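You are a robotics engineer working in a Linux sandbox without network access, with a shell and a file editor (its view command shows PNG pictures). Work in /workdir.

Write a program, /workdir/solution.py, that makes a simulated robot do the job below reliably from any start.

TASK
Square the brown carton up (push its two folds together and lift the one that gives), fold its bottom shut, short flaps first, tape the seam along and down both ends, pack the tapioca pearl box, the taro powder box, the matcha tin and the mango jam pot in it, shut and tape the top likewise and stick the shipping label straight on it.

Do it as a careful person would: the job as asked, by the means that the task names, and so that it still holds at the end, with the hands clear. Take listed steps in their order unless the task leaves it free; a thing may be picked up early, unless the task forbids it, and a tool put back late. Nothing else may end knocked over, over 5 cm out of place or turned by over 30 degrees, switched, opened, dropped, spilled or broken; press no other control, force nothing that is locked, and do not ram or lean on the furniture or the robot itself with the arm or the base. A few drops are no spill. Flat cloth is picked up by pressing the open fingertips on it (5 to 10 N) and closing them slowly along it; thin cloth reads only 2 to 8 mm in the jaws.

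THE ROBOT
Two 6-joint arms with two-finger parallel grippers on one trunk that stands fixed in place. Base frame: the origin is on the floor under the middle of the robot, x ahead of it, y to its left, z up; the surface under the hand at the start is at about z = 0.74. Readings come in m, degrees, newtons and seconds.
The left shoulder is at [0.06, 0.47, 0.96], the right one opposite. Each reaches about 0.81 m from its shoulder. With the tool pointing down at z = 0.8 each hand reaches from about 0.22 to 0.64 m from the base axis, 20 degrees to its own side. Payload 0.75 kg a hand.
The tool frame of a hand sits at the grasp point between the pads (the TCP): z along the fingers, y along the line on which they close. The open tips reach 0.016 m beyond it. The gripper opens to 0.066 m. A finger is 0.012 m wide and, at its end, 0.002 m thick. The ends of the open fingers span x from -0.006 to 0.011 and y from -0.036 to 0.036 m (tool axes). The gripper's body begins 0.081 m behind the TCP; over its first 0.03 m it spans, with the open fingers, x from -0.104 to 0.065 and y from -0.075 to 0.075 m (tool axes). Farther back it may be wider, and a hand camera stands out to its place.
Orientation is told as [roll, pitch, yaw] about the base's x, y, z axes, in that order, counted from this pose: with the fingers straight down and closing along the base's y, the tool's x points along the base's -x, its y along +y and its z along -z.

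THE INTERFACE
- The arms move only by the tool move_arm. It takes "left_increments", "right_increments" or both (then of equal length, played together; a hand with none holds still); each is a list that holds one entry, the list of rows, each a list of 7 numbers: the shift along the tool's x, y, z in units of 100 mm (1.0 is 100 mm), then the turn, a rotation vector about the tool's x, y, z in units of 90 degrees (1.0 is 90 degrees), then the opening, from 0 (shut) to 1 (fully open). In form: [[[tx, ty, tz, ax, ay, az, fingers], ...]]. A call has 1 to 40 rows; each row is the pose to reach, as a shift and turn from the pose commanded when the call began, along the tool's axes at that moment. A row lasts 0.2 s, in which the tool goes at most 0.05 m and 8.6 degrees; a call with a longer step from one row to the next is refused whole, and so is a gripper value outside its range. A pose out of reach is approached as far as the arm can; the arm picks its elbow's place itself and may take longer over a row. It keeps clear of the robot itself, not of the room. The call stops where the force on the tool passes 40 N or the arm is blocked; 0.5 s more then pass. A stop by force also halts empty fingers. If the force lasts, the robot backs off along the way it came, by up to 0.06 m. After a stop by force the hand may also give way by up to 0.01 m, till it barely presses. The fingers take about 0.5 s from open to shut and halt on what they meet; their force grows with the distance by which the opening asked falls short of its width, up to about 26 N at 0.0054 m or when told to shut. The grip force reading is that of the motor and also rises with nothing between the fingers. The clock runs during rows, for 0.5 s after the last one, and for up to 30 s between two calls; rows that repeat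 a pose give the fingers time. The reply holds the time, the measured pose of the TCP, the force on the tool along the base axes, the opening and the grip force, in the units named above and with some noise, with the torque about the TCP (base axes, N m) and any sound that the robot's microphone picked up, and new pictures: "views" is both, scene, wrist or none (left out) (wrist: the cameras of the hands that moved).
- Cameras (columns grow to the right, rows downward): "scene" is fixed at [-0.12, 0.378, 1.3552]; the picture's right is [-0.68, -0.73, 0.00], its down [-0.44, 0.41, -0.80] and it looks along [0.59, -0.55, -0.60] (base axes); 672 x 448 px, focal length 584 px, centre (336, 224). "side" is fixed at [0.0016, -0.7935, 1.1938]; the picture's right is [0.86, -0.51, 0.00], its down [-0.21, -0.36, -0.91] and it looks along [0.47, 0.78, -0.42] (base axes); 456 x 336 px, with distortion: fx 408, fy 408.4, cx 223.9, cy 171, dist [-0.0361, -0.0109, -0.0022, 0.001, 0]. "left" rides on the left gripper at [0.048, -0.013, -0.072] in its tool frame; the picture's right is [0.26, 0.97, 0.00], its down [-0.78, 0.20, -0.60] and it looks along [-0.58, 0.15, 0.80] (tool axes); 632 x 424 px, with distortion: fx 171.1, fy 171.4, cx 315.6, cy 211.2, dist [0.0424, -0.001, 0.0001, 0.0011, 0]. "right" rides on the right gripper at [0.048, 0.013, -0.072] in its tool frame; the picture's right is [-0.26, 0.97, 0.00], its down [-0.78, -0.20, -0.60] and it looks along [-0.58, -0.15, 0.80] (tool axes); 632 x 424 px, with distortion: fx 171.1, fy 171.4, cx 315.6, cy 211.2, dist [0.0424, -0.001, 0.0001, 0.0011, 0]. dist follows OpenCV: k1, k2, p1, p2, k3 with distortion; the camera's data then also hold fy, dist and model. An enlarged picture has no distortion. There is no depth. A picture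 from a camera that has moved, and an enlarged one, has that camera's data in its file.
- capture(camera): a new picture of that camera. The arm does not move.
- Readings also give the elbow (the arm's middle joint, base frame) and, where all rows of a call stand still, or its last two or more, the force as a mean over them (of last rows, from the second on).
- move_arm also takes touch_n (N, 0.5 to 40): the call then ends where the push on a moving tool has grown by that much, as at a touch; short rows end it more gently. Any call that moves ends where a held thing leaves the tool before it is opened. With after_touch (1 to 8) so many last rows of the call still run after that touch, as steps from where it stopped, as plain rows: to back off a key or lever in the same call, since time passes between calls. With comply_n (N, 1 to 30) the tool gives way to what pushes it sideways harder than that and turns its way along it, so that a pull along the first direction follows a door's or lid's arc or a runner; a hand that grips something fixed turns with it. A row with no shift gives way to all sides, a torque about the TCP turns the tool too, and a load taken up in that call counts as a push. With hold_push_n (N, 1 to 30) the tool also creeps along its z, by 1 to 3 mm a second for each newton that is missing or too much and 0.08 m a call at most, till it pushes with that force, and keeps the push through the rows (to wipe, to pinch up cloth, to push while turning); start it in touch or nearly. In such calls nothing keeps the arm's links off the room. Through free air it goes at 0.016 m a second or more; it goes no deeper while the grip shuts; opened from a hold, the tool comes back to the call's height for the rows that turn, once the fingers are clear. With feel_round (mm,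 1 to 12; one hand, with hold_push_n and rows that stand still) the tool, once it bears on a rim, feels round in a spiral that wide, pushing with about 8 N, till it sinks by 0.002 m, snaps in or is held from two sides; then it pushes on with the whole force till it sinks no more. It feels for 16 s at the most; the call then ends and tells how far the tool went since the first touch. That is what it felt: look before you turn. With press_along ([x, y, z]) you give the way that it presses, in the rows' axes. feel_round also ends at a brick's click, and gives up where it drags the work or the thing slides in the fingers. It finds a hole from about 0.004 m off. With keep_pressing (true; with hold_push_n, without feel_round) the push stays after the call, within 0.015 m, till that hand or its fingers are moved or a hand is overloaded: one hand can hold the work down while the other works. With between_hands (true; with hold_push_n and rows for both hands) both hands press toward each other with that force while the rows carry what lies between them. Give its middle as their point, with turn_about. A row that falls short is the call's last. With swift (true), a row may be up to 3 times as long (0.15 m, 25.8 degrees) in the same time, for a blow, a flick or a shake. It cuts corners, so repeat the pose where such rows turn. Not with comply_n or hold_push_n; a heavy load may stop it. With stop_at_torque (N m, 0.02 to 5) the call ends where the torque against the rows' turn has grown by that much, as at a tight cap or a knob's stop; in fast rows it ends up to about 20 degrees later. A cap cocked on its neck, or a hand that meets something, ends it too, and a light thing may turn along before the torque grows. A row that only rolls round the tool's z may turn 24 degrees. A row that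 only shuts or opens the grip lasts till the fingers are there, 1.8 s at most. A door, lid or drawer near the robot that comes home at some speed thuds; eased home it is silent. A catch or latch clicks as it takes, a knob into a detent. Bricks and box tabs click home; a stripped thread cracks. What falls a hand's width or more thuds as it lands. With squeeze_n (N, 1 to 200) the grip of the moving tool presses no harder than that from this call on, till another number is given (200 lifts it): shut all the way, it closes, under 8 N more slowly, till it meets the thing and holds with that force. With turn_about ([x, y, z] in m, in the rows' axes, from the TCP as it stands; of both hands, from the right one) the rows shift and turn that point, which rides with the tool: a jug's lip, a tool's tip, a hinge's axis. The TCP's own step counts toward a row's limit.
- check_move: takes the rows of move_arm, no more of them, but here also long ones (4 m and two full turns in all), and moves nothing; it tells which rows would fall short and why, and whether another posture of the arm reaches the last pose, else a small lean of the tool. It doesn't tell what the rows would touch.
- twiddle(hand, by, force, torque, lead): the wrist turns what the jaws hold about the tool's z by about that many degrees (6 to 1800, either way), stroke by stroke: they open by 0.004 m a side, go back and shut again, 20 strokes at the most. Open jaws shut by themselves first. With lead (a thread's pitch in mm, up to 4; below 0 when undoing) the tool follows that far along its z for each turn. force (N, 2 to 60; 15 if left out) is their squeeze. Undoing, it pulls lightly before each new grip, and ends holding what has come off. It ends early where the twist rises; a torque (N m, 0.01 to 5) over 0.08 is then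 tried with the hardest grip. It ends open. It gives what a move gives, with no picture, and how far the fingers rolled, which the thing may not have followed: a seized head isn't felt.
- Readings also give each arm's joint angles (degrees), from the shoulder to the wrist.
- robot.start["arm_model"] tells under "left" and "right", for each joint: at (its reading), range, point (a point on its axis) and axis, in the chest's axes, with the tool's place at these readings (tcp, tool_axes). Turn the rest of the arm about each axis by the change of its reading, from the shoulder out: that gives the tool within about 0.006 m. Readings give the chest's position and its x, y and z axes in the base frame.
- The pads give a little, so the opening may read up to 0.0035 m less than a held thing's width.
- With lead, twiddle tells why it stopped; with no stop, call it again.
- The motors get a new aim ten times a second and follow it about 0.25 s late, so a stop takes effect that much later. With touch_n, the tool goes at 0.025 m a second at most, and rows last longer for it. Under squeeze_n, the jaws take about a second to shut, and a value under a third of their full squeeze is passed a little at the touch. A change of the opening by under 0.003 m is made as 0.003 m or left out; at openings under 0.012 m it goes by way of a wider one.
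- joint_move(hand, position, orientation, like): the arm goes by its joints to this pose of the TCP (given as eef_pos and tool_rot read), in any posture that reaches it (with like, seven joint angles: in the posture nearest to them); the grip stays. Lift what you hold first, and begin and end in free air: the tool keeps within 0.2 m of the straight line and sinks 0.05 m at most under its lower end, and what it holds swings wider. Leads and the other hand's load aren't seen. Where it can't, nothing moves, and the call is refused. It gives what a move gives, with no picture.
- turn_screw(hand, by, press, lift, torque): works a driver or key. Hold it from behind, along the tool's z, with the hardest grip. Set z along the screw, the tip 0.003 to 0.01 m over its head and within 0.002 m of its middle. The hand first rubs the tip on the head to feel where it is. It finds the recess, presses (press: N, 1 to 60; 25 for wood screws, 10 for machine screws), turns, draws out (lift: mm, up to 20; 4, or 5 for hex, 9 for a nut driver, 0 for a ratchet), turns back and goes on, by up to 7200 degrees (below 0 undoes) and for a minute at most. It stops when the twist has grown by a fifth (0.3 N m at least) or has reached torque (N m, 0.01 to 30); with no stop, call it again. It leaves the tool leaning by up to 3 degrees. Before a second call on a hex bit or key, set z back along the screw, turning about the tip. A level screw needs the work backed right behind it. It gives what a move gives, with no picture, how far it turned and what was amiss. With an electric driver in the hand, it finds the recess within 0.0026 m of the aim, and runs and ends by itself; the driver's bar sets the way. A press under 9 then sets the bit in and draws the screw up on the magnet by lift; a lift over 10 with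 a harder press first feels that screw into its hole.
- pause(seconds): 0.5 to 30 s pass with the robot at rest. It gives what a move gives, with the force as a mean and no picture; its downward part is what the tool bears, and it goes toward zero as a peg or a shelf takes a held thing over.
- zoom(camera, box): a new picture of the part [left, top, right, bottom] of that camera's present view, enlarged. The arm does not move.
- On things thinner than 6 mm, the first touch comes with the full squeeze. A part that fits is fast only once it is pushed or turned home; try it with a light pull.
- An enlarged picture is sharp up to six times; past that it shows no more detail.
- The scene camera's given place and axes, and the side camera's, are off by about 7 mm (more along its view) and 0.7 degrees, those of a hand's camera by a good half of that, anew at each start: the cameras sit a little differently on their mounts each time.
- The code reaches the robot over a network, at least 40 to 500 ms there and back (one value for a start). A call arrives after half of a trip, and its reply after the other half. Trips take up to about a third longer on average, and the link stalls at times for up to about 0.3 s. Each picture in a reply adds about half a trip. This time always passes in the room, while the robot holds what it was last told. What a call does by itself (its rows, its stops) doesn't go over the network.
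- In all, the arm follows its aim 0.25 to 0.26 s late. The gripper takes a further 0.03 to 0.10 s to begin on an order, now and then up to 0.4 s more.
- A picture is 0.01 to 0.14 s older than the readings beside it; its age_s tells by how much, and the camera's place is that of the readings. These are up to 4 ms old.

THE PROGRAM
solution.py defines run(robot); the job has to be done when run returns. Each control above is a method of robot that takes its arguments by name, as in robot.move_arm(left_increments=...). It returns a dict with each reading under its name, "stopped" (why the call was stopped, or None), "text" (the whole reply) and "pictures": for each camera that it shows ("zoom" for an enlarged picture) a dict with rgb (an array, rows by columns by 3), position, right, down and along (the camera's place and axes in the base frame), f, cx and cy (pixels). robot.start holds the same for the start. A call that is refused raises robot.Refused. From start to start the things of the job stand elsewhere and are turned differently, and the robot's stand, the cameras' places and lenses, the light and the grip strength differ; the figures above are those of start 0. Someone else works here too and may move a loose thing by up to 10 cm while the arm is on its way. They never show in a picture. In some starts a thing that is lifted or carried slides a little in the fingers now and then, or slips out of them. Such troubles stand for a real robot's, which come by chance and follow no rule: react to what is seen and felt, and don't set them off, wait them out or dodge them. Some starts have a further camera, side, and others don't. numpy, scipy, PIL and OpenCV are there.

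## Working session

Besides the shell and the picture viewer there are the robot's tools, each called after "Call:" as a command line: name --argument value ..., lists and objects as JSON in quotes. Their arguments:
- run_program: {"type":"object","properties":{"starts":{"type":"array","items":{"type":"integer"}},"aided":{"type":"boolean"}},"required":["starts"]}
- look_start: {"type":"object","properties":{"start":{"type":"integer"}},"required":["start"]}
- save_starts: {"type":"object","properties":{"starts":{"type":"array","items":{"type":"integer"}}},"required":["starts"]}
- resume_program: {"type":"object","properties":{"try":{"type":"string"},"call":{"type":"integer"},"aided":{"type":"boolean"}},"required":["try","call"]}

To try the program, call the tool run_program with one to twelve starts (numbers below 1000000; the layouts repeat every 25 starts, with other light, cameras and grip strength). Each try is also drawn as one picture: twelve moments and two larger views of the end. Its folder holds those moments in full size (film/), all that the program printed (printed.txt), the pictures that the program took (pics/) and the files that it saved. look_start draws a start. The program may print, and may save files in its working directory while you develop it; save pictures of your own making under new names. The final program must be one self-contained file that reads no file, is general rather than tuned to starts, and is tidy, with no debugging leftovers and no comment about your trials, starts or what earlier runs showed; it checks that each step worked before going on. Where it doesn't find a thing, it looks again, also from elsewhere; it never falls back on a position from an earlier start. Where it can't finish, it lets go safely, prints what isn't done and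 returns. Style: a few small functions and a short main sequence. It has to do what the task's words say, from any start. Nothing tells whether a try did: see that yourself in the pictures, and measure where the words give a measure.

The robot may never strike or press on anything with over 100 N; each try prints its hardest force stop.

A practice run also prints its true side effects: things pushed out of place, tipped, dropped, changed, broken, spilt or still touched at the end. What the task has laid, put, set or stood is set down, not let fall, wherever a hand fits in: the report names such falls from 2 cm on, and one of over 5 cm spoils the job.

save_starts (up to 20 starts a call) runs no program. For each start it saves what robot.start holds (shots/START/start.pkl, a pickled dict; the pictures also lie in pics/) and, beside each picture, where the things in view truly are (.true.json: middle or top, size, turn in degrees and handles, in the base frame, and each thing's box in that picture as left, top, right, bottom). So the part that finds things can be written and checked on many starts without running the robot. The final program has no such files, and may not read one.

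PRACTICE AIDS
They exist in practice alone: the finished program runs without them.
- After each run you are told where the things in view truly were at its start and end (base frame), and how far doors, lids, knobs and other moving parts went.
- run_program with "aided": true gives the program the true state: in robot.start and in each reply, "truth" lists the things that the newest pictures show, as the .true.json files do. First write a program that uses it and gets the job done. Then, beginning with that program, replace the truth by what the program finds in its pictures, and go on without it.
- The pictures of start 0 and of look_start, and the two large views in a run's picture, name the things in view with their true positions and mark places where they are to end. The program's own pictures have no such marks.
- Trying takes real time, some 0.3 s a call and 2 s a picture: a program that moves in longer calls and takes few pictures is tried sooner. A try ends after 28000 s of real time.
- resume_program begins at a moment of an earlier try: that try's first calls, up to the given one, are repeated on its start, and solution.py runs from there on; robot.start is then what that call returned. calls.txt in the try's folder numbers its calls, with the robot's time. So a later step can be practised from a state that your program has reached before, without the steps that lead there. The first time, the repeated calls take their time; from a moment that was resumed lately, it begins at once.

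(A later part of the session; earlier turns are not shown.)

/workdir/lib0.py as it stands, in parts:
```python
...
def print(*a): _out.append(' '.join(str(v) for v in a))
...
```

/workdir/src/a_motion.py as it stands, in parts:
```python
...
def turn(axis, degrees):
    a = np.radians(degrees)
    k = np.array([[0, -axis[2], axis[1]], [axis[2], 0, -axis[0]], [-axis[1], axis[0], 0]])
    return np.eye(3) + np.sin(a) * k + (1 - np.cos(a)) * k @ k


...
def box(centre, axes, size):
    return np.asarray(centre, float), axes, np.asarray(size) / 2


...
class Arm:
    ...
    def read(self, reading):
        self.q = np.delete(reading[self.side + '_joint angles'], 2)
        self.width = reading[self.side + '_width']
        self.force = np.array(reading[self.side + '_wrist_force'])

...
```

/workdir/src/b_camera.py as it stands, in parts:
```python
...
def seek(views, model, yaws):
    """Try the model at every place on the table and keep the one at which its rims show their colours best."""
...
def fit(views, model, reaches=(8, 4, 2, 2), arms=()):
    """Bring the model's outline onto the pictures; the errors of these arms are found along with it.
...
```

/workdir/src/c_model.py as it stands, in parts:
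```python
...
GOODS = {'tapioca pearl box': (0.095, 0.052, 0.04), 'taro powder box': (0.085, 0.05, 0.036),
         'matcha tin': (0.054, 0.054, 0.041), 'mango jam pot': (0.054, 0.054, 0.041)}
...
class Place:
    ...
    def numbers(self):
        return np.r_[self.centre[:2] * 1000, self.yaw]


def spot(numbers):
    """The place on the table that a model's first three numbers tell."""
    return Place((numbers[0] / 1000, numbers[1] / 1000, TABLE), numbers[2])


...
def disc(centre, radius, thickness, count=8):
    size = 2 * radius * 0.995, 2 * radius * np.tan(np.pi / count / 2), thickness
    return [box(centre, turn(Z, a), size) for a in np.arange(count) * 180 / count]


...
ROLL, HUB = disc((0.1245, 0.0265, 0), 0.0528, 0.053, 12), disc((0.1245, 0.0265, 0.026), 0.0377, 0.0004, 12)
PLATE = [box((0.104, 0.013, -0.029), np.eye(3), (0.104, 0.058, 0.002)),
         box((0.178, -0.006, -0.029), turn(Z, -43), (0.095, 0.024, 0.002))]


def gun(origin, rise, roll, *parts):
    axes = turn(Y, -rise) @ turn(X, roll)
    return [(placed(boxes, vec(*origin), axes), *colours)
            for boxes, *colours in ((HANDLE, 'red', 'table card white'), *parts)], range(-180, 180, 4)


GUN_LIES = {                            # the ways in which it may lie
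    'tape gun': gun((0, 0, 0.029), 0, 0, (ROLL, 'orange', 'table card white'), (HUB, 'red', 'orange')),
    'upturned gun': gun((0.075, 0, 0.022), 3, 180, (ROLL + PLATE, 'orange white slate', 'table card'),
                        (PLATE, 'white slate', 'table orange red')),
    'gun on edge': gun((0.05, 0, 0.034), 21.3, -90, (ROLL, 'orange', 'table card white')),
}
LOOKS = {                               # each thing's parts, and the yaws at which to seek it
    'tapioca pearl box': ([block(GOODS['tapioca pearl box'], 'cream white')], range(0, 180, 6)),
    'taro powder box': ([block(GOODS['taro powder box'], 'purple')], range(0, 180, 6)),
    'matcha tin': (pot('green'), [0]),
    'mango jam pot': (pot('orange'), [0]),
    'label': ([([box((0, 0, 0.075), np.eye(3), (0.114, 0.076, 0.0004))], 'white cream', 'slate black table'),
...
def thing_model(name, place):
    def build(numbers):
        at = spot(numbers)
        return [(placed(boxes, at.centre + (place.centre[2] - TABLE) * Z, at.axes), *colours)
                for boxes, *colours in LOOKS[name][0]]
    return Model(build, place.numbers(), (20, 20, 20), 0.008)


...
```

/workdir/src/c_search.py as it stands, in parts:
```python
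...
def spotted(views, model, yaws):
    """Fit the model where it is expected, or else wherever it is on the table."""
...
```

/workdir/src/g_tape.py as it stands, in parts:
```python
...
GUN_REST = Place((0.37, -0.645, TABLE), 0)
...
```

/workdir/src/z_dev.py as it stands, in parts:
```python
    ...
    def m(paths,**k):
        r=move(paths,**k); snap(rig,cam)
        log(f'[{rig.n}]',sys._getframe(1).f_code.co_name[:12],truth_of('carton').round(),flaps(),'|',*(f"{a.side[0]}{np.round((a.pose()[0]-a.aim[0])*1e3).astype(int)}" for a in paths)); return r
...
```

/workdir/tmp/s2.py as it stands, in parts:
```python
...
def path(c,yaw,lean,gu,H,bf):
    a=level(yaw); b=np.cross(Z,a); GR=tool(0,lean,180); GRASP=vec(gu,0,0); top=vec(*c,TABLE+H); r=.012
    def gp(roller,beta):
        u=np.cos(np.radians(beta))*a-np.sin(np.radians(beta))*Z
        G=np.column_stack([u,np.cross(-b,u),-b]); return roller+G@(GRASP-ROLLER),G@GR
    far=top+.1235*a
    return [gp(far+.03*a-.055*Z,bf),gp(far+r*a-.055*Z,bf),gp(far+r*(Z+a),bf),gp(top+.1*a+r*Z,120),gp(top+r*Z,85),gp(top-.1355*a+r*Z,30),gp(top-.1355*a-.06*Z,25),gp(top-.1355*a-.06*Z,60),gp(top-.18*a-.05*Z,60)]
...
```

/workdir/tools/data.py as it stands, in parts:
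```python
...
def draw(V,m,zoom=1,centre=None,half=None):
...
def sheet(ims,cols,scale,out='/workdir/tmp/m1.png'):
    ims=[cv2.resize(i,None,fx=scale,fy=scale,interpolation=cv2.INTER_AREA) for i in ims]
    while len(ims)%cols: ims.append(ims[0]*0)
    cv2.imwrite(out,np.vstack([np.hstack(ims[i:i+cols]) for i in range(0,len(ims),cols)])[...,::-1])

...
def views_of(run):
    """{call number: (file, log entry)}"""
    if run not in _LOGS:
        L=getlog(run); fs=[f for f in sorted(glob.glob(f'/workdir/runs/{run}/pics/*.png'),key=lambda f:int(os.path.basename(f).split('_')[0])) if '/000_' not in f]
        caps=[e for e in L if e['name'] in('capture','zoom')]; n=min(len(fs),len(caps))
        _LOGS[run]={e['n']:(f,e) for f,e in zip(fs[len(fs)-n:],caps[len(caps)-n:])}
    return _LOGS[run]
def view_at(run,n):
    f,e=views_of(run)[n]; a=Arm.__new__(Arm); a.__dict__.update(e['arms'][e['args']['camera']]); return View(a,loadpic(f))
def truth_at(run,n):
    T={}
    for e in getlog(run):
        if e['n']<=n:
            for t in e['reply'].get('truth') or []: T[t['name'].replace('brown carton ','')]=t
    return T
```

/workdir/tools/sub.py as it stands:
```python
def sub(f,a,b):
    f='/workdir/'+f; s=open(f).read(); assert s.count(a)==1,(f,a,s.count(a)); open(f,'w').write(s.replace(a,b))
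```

Call:
run_program --starts '[1,5,16,22]' --aided true

```text
start 1: the program ran to its end; ended at 1486 s after 558 calls; force stops 0; side effects: parcel back bottom is still touched; parcel front bottom is still touched; picture: runs/112_start1/film.png
truly, at the start (base frame, m): brown carton middle [0.435, -0.125, 0.742], turned -62.0 degrees; tapioca pearl box middle [0.321, 0.245, 0.76], turned -9.0 degrees; brown carton inside top [0.395, -0.146, 0.828], turned -62.0 degrees; taro powder box middle [0.352, 0.101, 0.758], turned 67.0 degrees; matcha tin middle [0.465, 0.144, 0.76], turned 144.0 degrees; mango jam pot middle [0.601, 0.278, 0.76], turned 63.0 degrees; shipping label middle [0.59, 0.153, 0.815], turned -123.0 degrees; label feeder middle [0.611, 0.139, 0.777], turned -123.0 degrees; brown carton left bottom flap middle [0.339, -0.136, 0.749], turned to 0.0 degrees (shut 90.0, open 0.0); brown carton front bottom flap middle [0.352, -0.169, 0.742], turned to 0.0 degrees (shut 90.0, open 0.0); brown carton left wall middle [0.418, -0.094, 0.749], turned to 2.0 degrees (shut 90.0, open 0.0); brown carton left top flap middle [0.498, -0.051, 0.749], turned to 0.0 degrees (shut 90.0, open 0.0); brown carton front top flap middle [0.518, -0.08, 0.742], turned to 0.0 degrees (shut 90.0, open 0.0); brown carton back bottom flap middle [0.432, -0.319, 0.752], turned to 0.0 degrees (shut 90.0, open 0.0); brown carton back wall middle [0.515, -0.274, 0.752], turned to 178.0 degrees (shut 90.0, open 0.0); brown carton right bottom flap middle [0.452, -0.348, 0.745], turned to -0.0 degrees (shut 90.0, open 0.0)
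truly, at the end (base frame, m): brown carton middle [0.396, -0.093, 0.876], turned 144.0 degrees; tapioca pearl box middle [0.321, 0.245, 0.76], turned -9.0 degrees; brown carton inside top [0.345, -0.164, 0.921], turned 144.0 degrees; taro powder box middle [0.352, 0.101, 0.758], turned 67.0 degrees; matcha tin middle [0.465, 0.144, 0.76], turned 144.0 degrees; mango jam pot middle [0.601, 0.278, 0.76], turned 63.0 degrees; shipping label middle [0.59, 0.153, 0.815], turned -123.0 degrees; brown carton right bottom flap middle [0.28, -0.118, 0.924], turned to 89.2 degrees (shut 90.0, open 0.0); brown carton front bottom flap middle [0.372, -0.127, 0.94], turned to 72.8 degrees (shut 90.0, open 0.0); brown carton right wall middle [0.245, -0.092, 0.876], turned to 89.2 degrees (shut 90.0, open 0.0); brown carton back bottom flap middle [0.317, -0.199, 0.937], turned to 77.3 degrees (shut 90.0, open 0.0); brown carton back wall middle [0.292, -0.233, 0.876], turned to 90.8 degrees (shut 90.0, open 0.0); brown carton left bottom flap middle [0.408, -0.209, 0.924], turned to 89.0 degrees (shut 90.0, open 0.0); brown carton right top flap middle [0.245, -0.092, 0.787], turned to 0.5 degrees (shut 90.0, open 0.0); brown carton front top flap middle [0.396, -0.093, 0.783], turned to -0.1 degrees (shut 90.0, open 0.0); brown carton back top flap middle [0.293, -0.232, 0.783], turned to 1.1 degrees (shut 90.0, open 0.0)
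truly, parts that move: brown carton left bottom flap turns from 90 (shut) to 0 (open) degrees: 0 at the start, 0 to 140.3 on the way, 89 at the end; brown carton front bottom flap turns from 90 (shut) to 0 (open) degrees: 0 at the start, -7.5 to 90.4 on the way, 72.8 at the end; brown carton left wall turns from 90 (shut) to 0 (open) degrees: 2 at the start, 2 to 135 on the way, 89.2 at the end; brown carton left top flap turns from 90 (shut) to 0 (open) degrees: 0 at the start, 0 to 0 on the way, 0 at the end; brown carton front top flap turns from 90 (shut) to 0 (open) degrees: 0 at the start, -2.1 to 1.4 on the way, -0.1 at the end; brown carton back bottom flap turns from 90 (shut) to 0 (open) degrees: 0 at the start, -4.3 to 90.4 on the way, 77.3 at the end; brown carton back wall turns from 90 (shut) to 0 (open) degrees: 178 at the start, 45 to 178 on the way, 90.8 at the end; brown carton right bottom flap turns from 90 (shut) to 0 (open) degrees: -0 at the start, -1.3 to 138.8 on the way, 89.2 at the end
Trying again: an arm was stopped.
Trying again: the tape gun is not to be seen.

start 5: the program ran to its end; ended at 685 s after 291 calls; force stops 0; side effects: parcel back bottom is still touched; parcel front bottom is still touched; picture: runs/112_start5/film.png
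truly, at the start (base frame, m): brown carton middle [0.414, -0.086, 0.742], turned -77.0 degrees; tapioca pearl box middle [0.298, 0.167, 0.76], turned -92.0 degrees; brown carton inside top [0.371, -0.096, 0.828], turned -77.0 degrees; taro powder box middle [0.33, 0.341, 0.758], turned 78.0 degrees; matcha tin middle [0.393, 0.105, 0.76], turned 157.0 degrees; mango jam pot middle [0.487, 0.375, 0.76], turned 149.0 degrees; shipping label middle [0.547, 0.207, 0.815], turned -83.0 degrees; brown carton left bottom flap middle [0.318, -0.072, 0.749], turned to 0.0 degrees (shut 90.0, open 0.0); brown carton front bottom flap middle [0.323, -0.107, 0.742], turned to 0.0 degrees (shut 90.0, open 0.0); brown carton left wall middle [0.406, -0.052, 0.749], turned to 2.0 degrees (shut 90.0, open 0.0); label feeder middle [0.573, 0.21, 0.777], turned -83.0 degrees; brown carton back bottom flap middle [0.361, -0.273, 0.752], turned to 0.0 degrees (shut 90.0, open 0.0); brown carton left top flap middle [0.494, -0.031, 0.749], turned to 0.0 degrees (shut 90.0, open 0.0); brown carton front top flap middle [0.505, -0.065, 0.742], turned to 0.0 degrees (shut 90.0, open 0.0); brown carton back wall middle [0.452, -0.251, 0.752], turned to 178.0 degrees (shut 90.0, open 0.0); brown carton right bottom flap middle [0.372, -0.306, 0.745], turned to -0.0 degrees (shut 90.0, open 0.0)
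truly, at the end (base frame, m): brown carton middle [0.398, -0.087, 0.876], turned 145.0 degrees; tapioca pearl box middle [0.298, 0.167, 0.76], turned -92.0 degrees; brown carton inside top [0.349, -0.158, 0.921], turned 145.0 degrees; taro powder box middle [0.33, 0.341, 0.758], turned 78.0 degrees; matcha tin middle [0.393, 0.105, 0.76], turned 157.0 degrees; mango jam pot middle [0.487, 0.375, 0.76], turned 149.0 degrees; shipping label middle [0.547, 0.207, 0.815], turned -83.0 degrees; brown carton right bottom flap middle [0.285, -0.113, 0.922], turned to 91.5 degrees (shut 90.0, open 0.0); brown carton right wall middle [0.249, -0.089, 0.876], turned to 90.3 degrees (shut 90.0, open 0.0); brown carton front bottom flap middle [0.373, -0.122, 0.927], turned to 90.4 degrees (shut 90.0, open 0.0); brown carton back bottom flap middle [0.324, -0.195, 0.927], turned to 90.4 degrees (shut 90.0, open 0.0); brown carton back wall middle [0.3, -0.23, 0.876], turned to 89.7 degrees (shut 90.0, open 0.0); brown carton right top flap middle [0.25, -0.089, 0.786], turned to 0.8 degrees (shut 90.0, open 0.0); brown carton left bottom flap middle [0.413, -0.204, 0.922], turned to 91.4 degrees (shut 90.0, open 0.0); brown carton front top flap middle [0.398, -0.088, 0.783], turned to 1.1 degrees (shut 90.0, open 0.0); brown carton back top flap middle [0.3, -0.23, 0.783], turned to 0.1 degrees (shut 90.0, open 0.0)
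truly, parts that move: brown carton left bottom flap turns from 90 (shut) to 0 (open) degrees: 0 at the start, -0.1 to 139.3 on the way, 91.4 at the end; brown carton front bottom flap turns from 90 (shut) to 0 (open) degrees: 0 at the start, -7.7 to 90.4 on the way, 90.4 at the end; brown carton left wall turns from 90 (shut) to 0 (open) degrees: 2 at the start, 2 to 135 on the way, 90.3 at the end; brown carton back bottom flap turns from 90 (shut) to 0 (open) degrees: 0 at the start, -4.5 to 90.4 on the way, 90.4 at the end; brown carton left top flap turns from 90 (shut) to 0 (open) degrees: 0 at the start, 0 to 0 on the way, 0 at the end; brown carton front top flap turns from 90 (shut) to 0 (open) degrees: 0 at the start, -1.7 to 1.2 on the way, 1.1 at the end; brown carton back wall turns from 90 (shut) to 0 (open) degrees: 178 at the start, 45 to 178 on the way, 89.7 at the end; brown carton right bottom flap turns from 90 (shut) to 0 (open) degrees: -0 at the start, -0 to 139 on the way, 91.5 at the end
Trying again: a pose is out of reach.

start 16: the program ran to its end; ended at 1202 s after 440 calls; force stops 0; side effects: parcel back bottom is still touched; parcel front bottom is still touched; picture: runs/112_start16/film.png
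truly, at the start (base frame, m): brown carton middle [0.44, -0.105, 0.742], turned -90.0 degrees; tapioca pearl box middle [0.352, 0.228, 0.76], turned 178.0 degrees; brown carton inside top [0.395, -0.105, 0.828], turned -90.0 degrees; taro powder box middle [0.408, 0.086, 0.758], turned -107.0 degrees; matcha tin middle [0.305, 0.124, 0.76], turned 27.0 degrees; mango jam pot middle [0.485, 0.246, 0.76], turned -111.0 degrees; shipping label middle [0.605, 0.14, 0.815], turned -90.0 degrees; brown carton left bottom flap middle [0.35, -0.07, 0.749], turned to 0.0 degrees (shut 90.0, open 0.0); brown carton front bottom flap middle [0.346, -0.105, 0.742], turned to 0.0 degrees (shut 90.0, open 0.0); brown carton left wall middle [0.44, -0.07, 0.749], turned to 2.0 degrees (shut 90.0, open 0.0); brown carton back bottom flap middle [0.346, -0.275, 0.752], turned to 0.0 degrees (shut 90.0, open 0.0); brown carton back wall middle [0.44, -0.275, 0.752], turned to 178.0 degrees (shut 90.0, open 0.0); brown carton left top flap middle [0.53, -0.07, 0.749], turned to 0.0 degrees (shut 90.0, open 0.0); brown carton front top flap middle [0.534, -0.105, 0.742], turned to 0.0 degrees (shut 90.0, open 0.0); brown carton back top flap middle [0.534, -0.275, 0.752], turned to 0.0 degrees (shut 90.0, open 0.0)
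truly, at the end (base frame, m): brown carton middle [0.396, -0.091, 0.876], turned 143.0 degrees; tapioca pearl box middle [0.352, 0.228, 0.76], turned 178.0 degrees; brown carton inside top [0.344, -0.161, 0.921], turned 143.0 degrees; taro powder box middle [0.408, 0.086, 0.758], turned -107.0 degrees; matcha tin middle [0.305, 0.124, 0.76], turned 27.0 degrees; mango jam pot middle [0.485, 0.246, 0.76], turned -111.0 degrees; shipping label middle [0.605, 0.14, 0.815], turned -90.0 degrees; brown carton right bottom flap middle [0.282, -0.114, 0.922], turned to 91.8 degrees (shut 90.0, open 0.0); brown carton right wall middle [0.247, -0.089, 0.876], turned to 90.3 degrees (shut 90.0, open 0.0); brown carton front bottom flap middle [0.37, -0.126, 0.927], turned to 90.4 degrees (shut 90.0, open 0.0); brown carton back bottom flap middle [0.319, -0.197, 0.927], turned to 90.4 degrees (shut 90.0, open 0.0); brown carton back wall middle [0.293, -0.231, 0.876], turned to 89.7 degrees (shut 90.0, open 0.0); brown carton left bottom flap middle [0.407, -0.209, 0.922], turned to 91.9 degrees (shut 90.0, open 0.0); brown carton right top flap middle [0.247, -0.089, 0.786], turned to 0.6 degrees (shut 90.0, open 0.0); brown carton front top flap middle [0.396, -0.092, 0.783], turned to 0.8 degrees (shut 90.0, open 0.0); brown carton back top flap middle [0.293, -0.231, 0.783], turned to 0.5 degrees (shut 90.0, open 0.0)
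truly, parts that move: brown carton left bottom flap turns from 90 (shut) to 0 (open) degrees: 0 at the start, 0 to 137.7 on the way, 91.9 at the end; brown carton front bottom flap turns from 90 (shut) to 0 (open) degrees: 0 at the start, -7.6 to 90.4 on the way, 90.4 at the end; brown carton left wall turns from 90 (shut) to 0 (open) degrees: 2 at the start, 2 to 135 on the way, 90.3 at the end; brown carton back bottom flap turns from 90 (shut) to 0 (open) degrees: 0 at the start, -4.3 to 90.4 on the way, 90.4 at the end; brown carton back wall turns from 90 (shut) to 0 (open) degrees: 178 at the start, 45 to 178 on the way, 89.7 at the end; brown carton left top flap turns from 90 (shut) to 0 (open) degrees: 0 at the start, 0 to 1.1 on the way, 1 at the end; brown carton front top flap turns from 90 (shut) to 0 (open) degrees: 0 at the start, -3 to 2.1 on the way, 0.8 at the end; brown carton back top flap turns from 90 (shut) to 0 (open) degrees: 0 at the start, -1.9 to 2.4 on the way, 0.5 at the end
Trying again: a pose is out of reach.

start 22: the program ran to its end; ended at 1106 s after 433 calls; force stops 0; side effects: parcel back bottom is still touched; parcel front bottom is still touched; picture: runs/112_start22/film.png
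truly, at the start (base frame, m): brown carton middle [0.396, -0.146, 0.742], turned -96.0 degrees; tapioca pearl box middle [0.356, 0.036, 0.76], turned 12.0 degrees; brown carton inside top [0.352, -0.142, 0.828], turned -96.0 degrees; taro powder box middle [0.436, 0.19, 0.758], turned -64.0 degrees; matcha tin middle [0.462, 0.051, 0.76], turned 48.0 degrees; mango jam pot middle [0.586, 0.244, 0.76], turned 141.0 degrees; shipping label middle [0.596, 0.035, 0.815], turned -107.0 degrees; brown carton left bottom flap middle [0.311, -0.102, 0.749], turned to 0.0 degrees (shut 90.0, open 0.0); brown carton front bottom flap middle [0.303, -0.136, 0.742], turned to 0.0 degrees (shut 90.0, open 0.0); brown carton left wall middle [0.4, -0.112, 0.749], turned to 2.0 degrees (shut 90.0, open 0.0); label feeder middle [0.621, 0.028, 0.777], turned -107.0 degrees; brown carton left top flap middle [0.49, -0.121, 0.749], turned to 0.0 degrees (shut 90.0, open 0.0); brown carton back bottom flap middle [0.285, -0.305, 0.752], turned to 0.0 degrees (shut 90.0, open 0.0); brown carton front top flap middle [0.49, -0.156, 0.742], turned to 0.0 degrees (shut 90.0, open 0.0); brown carton back wall middle [0.378, -0.315, 0.752], turned to 178.0 degrees (shut 90.0, open 0.0); brown carton right wall middle [0.375, -0.35, 0.745], turned to 2.0 degrees (shut 90.0, open 0.0)
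truly, at the end (base frame, m): brown carton middle [0.396, -0.099, 0.876], turned 144.0 degrees; tapioca pearl box middle [0.301, 0.099, 0.76], turned -120.0 degrees; brown carton inside top [0.345, -0.169, 0.921], turned 144.0 degrees; taro powder box middle [0.436, 0.19, 0.758], turned -64.0 degrees; matcha tin middle [0.462, 0.051, 0.76], turned 48.0 degrees; mango jam pot middle [0.586, 0.244, 0.76], turned 141.0 degrees; shipping label middle [0.596, 0.035, 0.815], turned -107.0 degrees; brown carton right bottom flap middle [0.283, -0.124, 0.922], turned to 91.9 degrees (shut 90.0, open 0.0); brown carton right wall middle [0.247, -0.099, 0.876], turned to 90.7 degrees (shut 90.0, open 0.0); brown carton front bottom flap middle [0.371, -0.134, 0.927], turned to 90.4 degrees (shut 90.0, open 0.0); brown carton back bottom flap middle [0.322, -0.206, 0.927], turned to 90.4 degrees (shut 90.0, open 0.0); brown carton back wall middle [0.296, -0.241, 0.876], turned to 89.3 degrees (shut 90.0, open 0.0); brown carton right top flap middle [0.248, -0.099, 0.786], turned to 0.7 degrees (shut 90.0, open 0.0); brown carton left bottom flap middle [0.41, -0.217, 0.921], turned to 92.6 degrees (shut 90.0, open 0.0); brown carton front top flap middle [0.396, -0.099, 0.783], turned to 0.1 degrees (shut 90.0, open 0.0); brown carton back top flap middle [0.297, -0.241, 0.783], turned to 0.7 degrees (shut 90.0, open 0.0)
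truly, parts that move: brown carton left bottom flap turns from 90 (shut) to 0 (open) degrees: 0 at the start, -0.2 to 140.6 on the way, 92.6 at the end; brown carton front bottom flap turns from 90 (shut) to 0 (open) degrees: 0 at the start, -8.1 to 90.4 on the way, 90.4 at the end; brown carton left wall turns from 90 (shut) to 0 (open) degrees: 2 at the start, 2 to 135 on the way, 90.7 at the end; brown carton left top flap turns from 90 (shut) to 0 (open) degrees: 0 at the start, 0 to 0 on the way, 0 at the end; brown carton back bottom flap turns from 90 (shut) to 0 (open) degrees: 0 at the start, -4.4 to 90.4 on the way, 90.4 at the end; brown carton front top flap turns from 90 (shut) to 0 (open) degrees: 0 at the start, -2.4 to 1.2 on the way, 0.1 at the end; brown carton back wall turns from 90 (shut) to 0 (open) degrees: 178 at the start, 45 to 178 on the way, 89.3 at the end; brown carton right wall turns from 90 (shut) to 0 (open) degrees: 2 at the start, 2 to 135 on the way, 90.7 at the end
Trying again: a pose is out of reach.
```

```bash
cd /workdir; for s in 1 5 16 22; do echo "# $s"; sed -n '/== 100/,$p' runs/112_start$s/out.txt | grep -v '^==' | grep 'NOTE\|RETRY\|shares\|upturn\|gun on\|STOP\|FAIL\|TEXT' | sed -E "s/np.float64//g; s/'//g; s/(0\.[0-9]{2})[0-9]{5,}/\1/g; s/, tapioca.*//" | cut -c1-170; done
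```

```text
# 1
[263] shares {tape gun: 0, upturned gun: 0, gun on edge: (0.55)}
NOTE gun f=0.58 calls 244 263  [0.639, -0.513, 0.772] 102.0 90 [0.676, 0.903]
[266] gun on 644 -560 101 sh 0.46 e -4 -3 -1  
[316] shares {tape gun: 0, upturned gun: (0.53), gun on edge: 0
NOTE gun f=0.60 calls 297 316 STALE [0.554, -0.439, 1.087] 106.0 88 [0.84, 1.163]
[325] upturn 658 -702 132 sh 0.93 e -4 0 0  
[344] STOP stopped in row 7 (right hand): the held thing left the tool; the commanded pose is now the measured one < <module> run main drop_on_way move
[367] shares {tape gun: (0.88), upturned gun: 0, gun on edge: 0
NOTE gun f=0.64 calls 347 367 STALE [0.402, -0.625, 0.769] 3.0 0 [0.74, 0.798]
[391] TEXT heard: thud
[412] shares {tape gun: (0.86), upturned gun: 0, gun on edge: 0
NOTE gun f=0.69 calls 393 412  [0.697, -0.468, 0.769] 125.0 0 [0.74, 0.798]
[452] shares {tape gun: 0, upturned gun: (0.60), gun on edge: 0
NOTE gun f=0.76 calls 433 452 STALE [0.367, -0.639, 0.888] 1.0 1 [0.855, 0.918]
[461] upturn 702 -622 165 sh 0.93 e -5 -2 0  
[465] STOP stopped in row 26 (right hand): the held thing left the tool; the commanded pose is now the measured one < main attempt slide_gun turn_gun_over move
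[465] RETRY Failed(an arm was stopped)
[489] shares {tape gun: 0, upturned gun: 0, gun on edge: 0
[511] RETRY Failed(the tape gun is not to be seen)
[533] shares {tape gun: 0, upturned gun: (0.42), gun on edge: 0
[555] RETRY Failed(the tape gun is not to be seen)
FAIL Failed(the tape gun is not to be seen) grasp_gun:1421 > confirm:806 > locate:798 > find:1893 > find:790
# 5
[238] TEXT heard: thud
[260] shares {tape gun: 0, upturned gun: 0, gun on edge: (0.52)}
NOTE gun f=0.73 calls 241 260 STALE [0.379, -0.644, 0.901] 0.0 15 [0.81, 0.945]
[266] RETRY Failed(a pose is out of reach)
[288] shares {tape gun: 0, upturned gun: 0, gun on edge: (0.50)}
[288] RETRY Failed(a pose is out of reach)
FAIL Failed(a pose is out of reach) slide_gun:1459 > tip_gun_down:1448 > grasp_gun:1420 > travel:325 > route:179
# 16
[238] TEXT heard: thud
[260] shares {tape gun: 0, upturned gun: 0, gun on edge: (0.52)}
NOTE gun f=0.32 calls 241 260 STALE [0.372, -0.647, 0.899] 1.0 12 [0.819, 0.94]
[269] gun on 403 -807 76 sh 0.53 e -3 0 0  
[297] TEXT heard: thud
[319] shares {tape gun: 0, upturned gun: 0, gun on edge: 0}
NOTE gun f=0.35 calls 300 319  [0.385, -0.634, 0.761] 61.0 176 [0.727, 0.808]
NOTE WRONG upturned gun []
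[322] upturn 350 -695 61 sh 1.00 e -1 0 0  
[362] shares {tape gun: 0, upturned gun: 0, gun on edge: (0.59)}
NOTE gun f=0.54 calls 343 362  [0.476, -0.616, 0.772] 63.0 90 [0.676, 0.903]
[365] gun on 453 -656 63 sh 0.53 e -2 0 0  
[415] shares {tape gun: (0.81), upturned gun: 0, gun on edge: 0}
NOTE gun f=0.77 calls 396 415  [0.657, -0.529, 0.769] 84.0 0 [0.74, 0.798]
[415] RETRY Failed(a pose is out of reach)
[437] shares {tape gun: (0.65), upturned gun: 0, gun on edge: 0
[437] RETRY Failed(a pose is out of reach)
FAIL Failed(a pose is out of reach) slide_gun:1467 > grasp_gun:1420 > travel:325 > route:179
# 22
[293] shares {tape gun: 0, upturned gun: 0, gun on edge: (0.64)}
NOTE gun f=0.70 calls 274 293 STALE [0.368, -0.648, 0.892] 2.0 5 [0.841, 0.927]
[302] gun on 631 -654 102 sh 0.51 e -4 0 0  
[331] TEXT heard: thud
[352] shares {tape gun: 0, upturned gun: (0.48), gun on edge: 0}
NOTE gun f=0.58 calls 333 352 STALE [0.555, -0.449, 1.076] 85.0 82 [0.831, 1.154]
[361] upturn 401 -642 115 sh 0.70 e -2 2 0  
[402] shares {tape gun: (0.76), upturned gun: 0, gun on edge: 0}
NOTE gun f=0.59 calls 383 402 STALE [0.554, -0.447, 1.083] 97.0 90 [0.838, 1.158]
[408] RETRY Failed(a pose is out of reach)
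[430] shares {tape gun: (0.70), upturned gun: 0, gun on edge: 0}
[430] RETRY Failed(a pose is out of reach)
FAIL Failed(a pose is out of reach) slide_gun:1467 > grasp_gun:1420 > travel:325 > route:179
```

```bash
cd /workdir && cat > tmp/flip4.py <<'E'
import sys,time; sys.path.insert(0,'tools')
from data import *
ims=[]
for run,n,name,pl in (('112_start16',319,'upturned gun',(350,-695,61)),('112_start1',489,'upturned gun',(500,-600,90)),('112_start16',362,'gun on edge',(453,-656,63))):
    V=views_of(run); ns=[k for k in sorted(V) if k<=n and V[k][1]['args']['camera']=='right'][-6:][:4]
    vs=[view_at(run,k) for k in ns]; m=thing_model(name,spot(pl)); fit(vs,m,(16,8,4,2,2)); print(m.numbers,m.share)
    ims+=[i[:260,100:560] for i in draw(vs,m)]
sheet(ims,4,.75)
E
python3 tmp/flip4.py
```

```text
[ 348.567 -693.869   60.057] 0.4048155892783095
[ 500. -600.   90.] 0.0
[ 453.997 -655.612   63.821] 0.6145611468107021
```

View /workdir/tmp/m1.png

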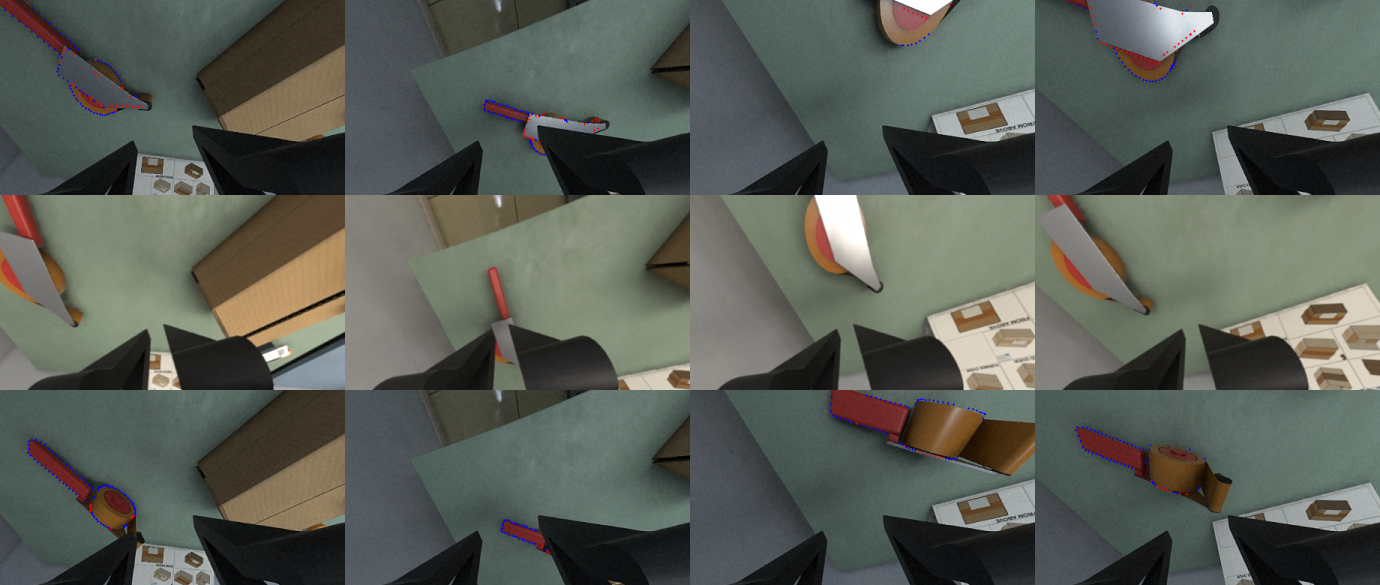

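```bash
cd /workdir && python3 - <<'E'
import sys; sys.path.insert(0,'tools')
from sub import sub
sub('src/c_model.py','''PLATE = [box((0.104, 0.013, -0.029), np.eye(3), (0.104, 0.058, 0.002)),
         box((0.178, -0.006, -0.029), turn(Z, -43), (0.095, 0.024, 0.002))]
''','''PLATE = [box((x, y, -0.029), turn(Z, yaw), (length, width, 0.002)) for x, y, yaw, length, width in
         ((0.103, 0.017, 0, 0.102, 0.05), (0.123, -0.002, -5.4, 0.137, 0.036), (0.183, -0.003, -42, 0.1, 0.028))]
''')
E
cat > tmp/flip2.py <<'E'
import sys,time; sys.path.insert(0,'tools')
from data import *
U,G,F='upturned gun','gun on edge','tape gun'
cases=[('112_start1',263,G,(644,-560,101)),('112_start1',316,U,(658,-702,132)),('112_start1',452,U,(702,-622,165)),('112_start1',489,U,(300,-650,10)),('112_start1',412,F,(697,-468,125)),
('112_start5',260,G,None),('112_start16',260,G,(403,-807,76)),('112_start16',319,U,(350,-695,61)),('112_start16',362,G,(453,-656,63)),('112_start16',415,F,(657,-529,84)),('112_start22',293,G,(631,-654,102)),('112_start22',352,U,(401,-642,115)),('112_start22',402,F,None),
('111_start5',253,U,(257,-659,38)),('111_start7',307,G,(312,-685,31)),('111_start22',287,U,(617,-620,111)),('109_start310',276,U,(503,-565,71))]
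def vws(run,n):
    V=views_of(run); return [view_at(run,k) for k in sorted(V) if n-(19 if run[:3]=='112' else 12)<=k<=n and V[k][1]['args']['camera']=='right']
if len(sys.argv)>1: exec(sys.argv[1])
def job(c):
    run,n,kind,pl=c; vs=vws(run,n); o=f'{run} {n} {kind[:5]} {pl}: '
    for name in (GUN_LIES if ALL else [kind]):
        m=thing_model(name,GUN_REST); t=time.process_time(); me=seek(vs,m,LOOKS[name][1]); s0=m.numbers.copy(); fit(vs,m,(16,8,4,2,2)); o+=f'| {me:.2f} {(s0-m.numbers).round()} {m.numbers.round()} {m.share:.2f} '
    if pl: m=thing_model(kind,spot(pl)); fit(vs,m,(16,8,4,2,2)); o+=f' true {m.share:.2f}'
    return o+' %.1f s'%(time.process_time()-t)
ALL=globals().get('ALL',0)
if __name__=='__main__':
    from multiprocessing import Pool
    cv2.setNumThreads(1)
    for o in Pool(2).map(job,cases): print(o)
E
OMP_NUM_THREADS=1 python3 tmp/flip2.py
```

```text
112_start1 263 gun o (644, -560, 101): | 0.48 [-21.   7. -21.] [ 645. -559.  101.] 0.56  true 0.58 22.5 s
112_start1 316 uptur (658, -702, 132): | 0.55 [1. 0. 0.] [ 659. -704.  132.] 0.70  true 0.70 11.7 s
112_start1 452 uptur (702, -622, 165): | 0.54 [ 0. -4. -1.] [ 704. -624.  165.] 0.73  true 0.73 10.6 s
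112_start1 489 uptur (300, -650, 10): | 0.57 [-2. -4.  2.] [ 286. -644.    2.] 0.63  true 0.64 11.0 s
112_start1 412 tape  (697, -468, 125): | 0.58 [ 1. -2. -1.] [ 691. -466.  125.] 0.86  true 0.86 4.3 s
112_start5 260 gun o None: | 0.46 [-7. -6.  5.] [ 731. -658.  123.] 0.53  20.8 s
112_start16 260 gun o (403, -807, 76): | 0.52 [3. 2. 4.] [ 405. -806.   76.] 0.53  true 0.52 21.8 s
112_start16 319 uptur (350, -695, 61): | 0.59 [-1.  3. -1.] [ 349. -695.   61.] 0.54  true 0.54 11.1 s
112_start16 362 gun o (453, -656, 63): | 0.53 [ -6.   4. -12.] [ 454. -656.   64.] 0.59  true 0.61 21.5 s
112_start16 415 tape  (657, -529, 84): | 0.57 [2. 2. 0.] [ 654. -522.   84.] 0.82  true 0.82 4.9 s
112_start22 293 gun o (631, -654, 102): | 0.50 [ 1. -4. 10.] [ 631. -652.  102.] 0.64  true 0.64 22.3 s
112_start22 352 uptur (401, -642, 115): | 0.56 [ 15. -28.   1.] [ 401. -644.  115.] 0.60  true 0.60 10.7 s
112_start22 402 tape  None: | 0.51 [-1. -0. -1.] [ 729. -552.  113.] 0.76  4.5 s
111_start5 253 uptur (257, -659, 38): | 0.59 [11.  4.  2.] [ 257. -660.   38.] 0.51  true 0.51 10.5 s
111_start7 307 gun o (312, -685, 31): | 0.53 [-0.  1.  1.] [ 312. -685.   31.] 0.44  true 0.43 21.9 s
111_start22 287 uptur (617, -620, 111): | 0.48 [-40.  16.  -2.] [ 620. -620.  114.] 0.54  true 0.51 10.7 s
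109_start310 276 uptur (503, -565, 71): | 0.51 [4. 2. 1.] [ 504. -566.   71.] 0.69  true 0.67 10.8 s
```

```bash
cd /workdir && cat > tmp/flip5.py <<'E'
import sys; sys.argv=sys.argv[:1]; exec(open('tmp/flip2.py').read().split("if __name__")[0])
for run,n in (('111_start1',256),('111_start5',285),('111_start16',317),('112_start1',316),('112_start1',489),('112_start16',437)):
    vs=vws(run,n); T=truth_at(run,n)
    for name in GOODS:
        t=T[name]; m=thing_model(name,spot((t['centre'][0]*1e3,t['centre'][1]*1e3,t['yaw'])))
        if spotted(vs,m,LOOKS[name][1]): print(run,n,name,t['centre'],m.numbers,round(m.share,2),m.doubt)
E
OMP_NUM_THREADS=1 python3 tmp/flip5.py
OMP_NUM_THREADS=1 python3 tmp/flip2.py "
cases=[c for c in cases if c[2]==G]
WEB=[box((0.2,0.018,0),turn(Z,-50),(0.11,0.002,0.05))]
LOOKS[G]=gun((0.05, 0, 0.034), 21.3, -90, (ROLL+WEB+PLATE, 'orange red', 'table card white'))[0],range(-180,180,6)"
```

```text
111_start1 256 tapioca pearl box [0.321, 0.245, 0.76] [ 211.85  -637.678   88.935] 0.44 [0.96  1.28  1.972]
111_start5 285 tapioca pearl box [0.298, 0.167, 0.76] [ 720.391 -301.573   18.985] 0.43 [1.009 0.694 1.097]
111_start16 317 tapioca pearl box [0.352, 0.228, 0.76] [ 751.267 -402.092   90.748] 0.43 [0.726 0.952 1.363]
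112_start1 316 tapioca pearl box [0.321, 0.245, 0.76] [ 211.634 -689.636   90.23 ] 0.45 [0.776 1.376 1.577]
112_start16 437 tapioca pearl box [0.352, 0.228, 0.76] [ 212.58  -669.344   89.999] 0.5 [0.682 1.649 1.417]
112_start1 263 gun o (644, -560, 101): | 0.50 [ 3. -1. 12.] [ 645. -559.  102.] 0.43  true 0.43 16.5 s
112_start5 260 gun o None: | 0.49 [-15.  -9.   3.] [ 731. -659.  123.] 0.44  15.9 s
112_start16 260 gun o (403, -807, 76): | 0.53 [7. 6. 7.] [ 405. -806.   77.] 0.48  true 0.48 17.1 s
112_start16 362 gun o (453, -656, 63): | 0.56 [-2. -0.  8.] [ 454. -656.   64.] 0.54  true 0.54 17.8 s
112_start22 293 gun o (631, -654, 102): | 0.53 [ 1. -4. 12.] [ 631. -652.  102.] 0.47  true 0.47 16.6 s
111_start7 307 gun o (312, -685, 31): | 0.52 [-0.  5. -1.] [ 312. -685.   31.] 0.40  true 0.40 16.9 s
```

```bash
cd /workdir && for n in tapioc "taro p" matcha "mango " "tape g" label carton; do echo -n "$n: "; cat runs/10[2469]_start*/out.txt | grep "\] $n" | awk '{for(i=1;i<NF;i++) if($i=="sh") print $(i+1)}' | sort -n | awk '{a[NR]=$1} END{print NR, "lowest", a[1],a[2],a[3],a[4],a[5],a[6],"5%",a[int(NR*.05)+1],"median",a[int(NR/2)]}'; done; cat runs/10[2469]_start*/out.txt | grep 'inside' | awk '{print $NF}' | sort -n | head -8 | tr '\n' ' '; echo; for s in 213 322 314 318; do echo "# $s"; grep -B4 -A3 'RETRY' runs/109_start$s/out.txt | cut -c1-140; done
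OMP_NUM_THREADS=1 python3 tmp/flip2.py "
cases=[c for c in cases if c[2]==G]
LOOKS[G]=gun((0.05, 0, 0.034), 21.3, -90, (ROLL, 'orange', 'table card white slate'),(HUB,'red','orange'))[0],range(-180,180,6)"
```

```text
tapioc: 143 lowest 0.50 0.65 0.67 0.69 0.69 0.69 5% 0.70 median 0.97
taro p: 149 lowest 0.49 0.53 0.63 0.69 0.69 0.70 5% 0.72 median 0.95
matcha: 138 lowest 0.67 0.73 0.76 0.77 0.77 0.79 5% 0.79 median 0.96
mango : 135 lowest 0.56 0.63 0.66 0.67 0.68 0.70 5% 0.72 median 0.96
tape g: 291 lowest 0.28 0.29 0.29 0.30 0.30 0.31 5% 0.35 median 0.72
label: 67 lowest 0.59 0.67 0.69 0.72 0.72 0.72 5% 0.72 median 0.83
carton: 719 lowest 0.51 0.59 0.63 0.68 0.69 0.69 5% 0.78 median 0.95
0.89 0.91 0.91 0.94 0.94 0.94 0.94 0.96 
# 213
[318] tapioc 328 265 156 sh 0.81 e 1 0 0  
[329] tapioc 358 16 15 sh 0.81 e -4 -1 0  
[333] tapioc 361 17 15 sh 1.00 e -1 0 0  
[338] STOP stopped in row 5 (right hand): the held thing left the tool; the commanded pose is now the measured one < attempt pack put travel
[338] RETRY Failed('an arm was stopped')
[383] carton 347 -196 -26 92 sh 0.97 e -2 2 -1  
[387] tapioc 366 22 8 sh 1.00 e -1 0 0  
[399] inside [ 412.6 -189.1  -24.3] share 0.99
# 322
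[335] carton 350 -200 -26 91 sh 0.96 e -3 2 -1  
[339] tapioc 298 102 60 sh 1.00 e -2 3 0  
[350] tapioc 315 17 31 sh 0.97 e -1 3 0  
[354] tapioc 313 16 31 sh 1.00 e -3 2 0  
[357] RETRY Failed('the tapioca pearl box is not in the fingers')
[396] carton 350 -199 -26 91 sh 0.98 e -3 2 -1  
[400] tapioc 327 104 31 sh 0.97 e -2 3 0  
[411] tapioc 319 19 30 sh 0.97 e -2 2 0  
--
[502] inside [ 315.  -145.9  -28.5] share 1.00
== 14 pack at call 502
[508] carton 350 -200 -26 90 sh 0.97 e -2 2 -1  
[512] mango  583 248 -7 sh 0.85 e -2 4 -7  
[512] RETRY Failed('the mango jam pot is not where it was')
[565] carton 349 -199 -26 91 sh 0.97 e -3 3 -1  
[569] mango  583 247 -3 sh 0.56 e -4 2 -3  
[580] mango  318 14 -9 sh 0.92 e -2 3 -9  
# 314
[385] inside [ 386.7 -260.5  -25.3] share 0.99
== 13 pack at call 385
[391] carton 351 -197 -25 91 sh 0.98 e 1 1 -1  
[395] matcha 393 293 0 sh 1.00 e 1 1 0  
[398] RETRY Failed('the matcha tin is not in the fingers')
[454] carton 351 -197 -24 91 sh 0.98 e 1 1 0  
[458] matcha 301 286 -1 sh 0.98 e 2 0 -1  
[469] matcha 277 32 -4 sh 0.92 e 1 0 -4  
# 318
[108] carton 447 -222 -24 sh 0.97 e -2 -2 0  
[118] in [ 7.5 -1.2  7.6] 3.5
[122] in [ 8.  -0.1  4.3] 3.5
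[135] agrees [ 461.5 -206.3  -25.9   21.8    3.5    0.     0.2    0.     1.2   -0.2    1.     0. ] share 0.55
[135] RETRY Failed('the carton does not open')
[196] carton 437 -218 -31 sh 0.96 e -2 -1 0  
[207] carton 452 -218 -24 sh 0.96 e -2 -2 0  
[217] in [ 5.1 -2.3  2.1] 3.1
112_start1 263 gun o (644, -560, 101): | 0.45 [-21. -28. -11.] [ 645. -560.  101.] 0.61  true 0.61 20.6 s
112_start5 260 gun o None: | 0.43 [-23.  -1.  -8.] [ 731. -659.  122.] 0.56  20.8 s
112_start16 260 gun o (403, -807, 76): | 0.49 [-1.  2. -4.] [ 405. -806.   76.] 0.56  true 0.56 20.0 s
112_start16 362 gun o (453, -656, 63): | 0.50 [-6. -0. -3.] [ 454. -656.   63.] 0.56  true 0.56 20.0 s
112_start22 293 gun o (631, -654, 102): | 0.48 [-7.  1. -6.] [ 631. -653.  102.] 0.64  true 0.64 20.8 s
111_start7 307 gun o (312, -685, 31): | 0.48 [-0.  1. -1.] [ 312. -685.   31.] 0.41  true 0.41 19.6 s
```

```bash
cd /workdir && cat > tmp/flip6.py <<'E'
import sys; sys.argv=sys.argv[:1]; exec(open('tmp/flip2.py').read().split("if __name__")[0])
C=[('112_start1',266,(644,-560,101)),('112_start16',269,(403,-807,76)),('112_start16',365,(453,-656,63)),('112_start22',302,(631,-654,102))]
R2=disc((0.1245, 0.0265, 0), 0.0528, 0.049, 12)
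for tag,parts in (('plain',[(ROLL,'orange','table card white')]),('49',[(R2,'orange','table card white')]),('49 slate',[(R2,'orange','table card white slate black red')]),('49 in',[(R2,'orange card','table white slate')])):
    LOOKS[G]=gun((0.05,0,0.034),21.3,-90,*parts); o=[]; ims=[]
    for run,n,pl in C:
        v=[view_at(run,n)]; m=thing_model(G,spot(pl)); fit(v,m,(16,8,4,2,2)); o.append(round(m.share,2)); ims+=[i[100:424,150:480] for i in draw(v,m)]
        if tag=='plain': ims[-1]=np.vstack([ims[-1],PAL[v[0].colours][100:424,150:480]])
    for run,n,kind,pl in cases:
        if kind==G and pl: m=thing_model(G,spot(pl)); fit(vws(run,n),m,(16,8,4,2,2)); o.append(round(m.share,2))
    print(tag,*o)
    if tag=='plain': sheet(ims,4,1)
E
OMP_NUM_THREADS=1 python3 tmp/flip6.py
```

```text
plain 0.45 0.51 0.52 0.51 0.58 0.52 0.61 0.64 0.43
49 0.53 0.55 0.53 0.58 0.57 0.59 0.62 0.67 0.46
49 slate 0.5 0.49 0.55 0.58 0.62 0.68 0.64 0.73 0.52
49 in 0.59 0.56 0.59 0.59 0.52 0.64 0.68 0.67 0.62
```

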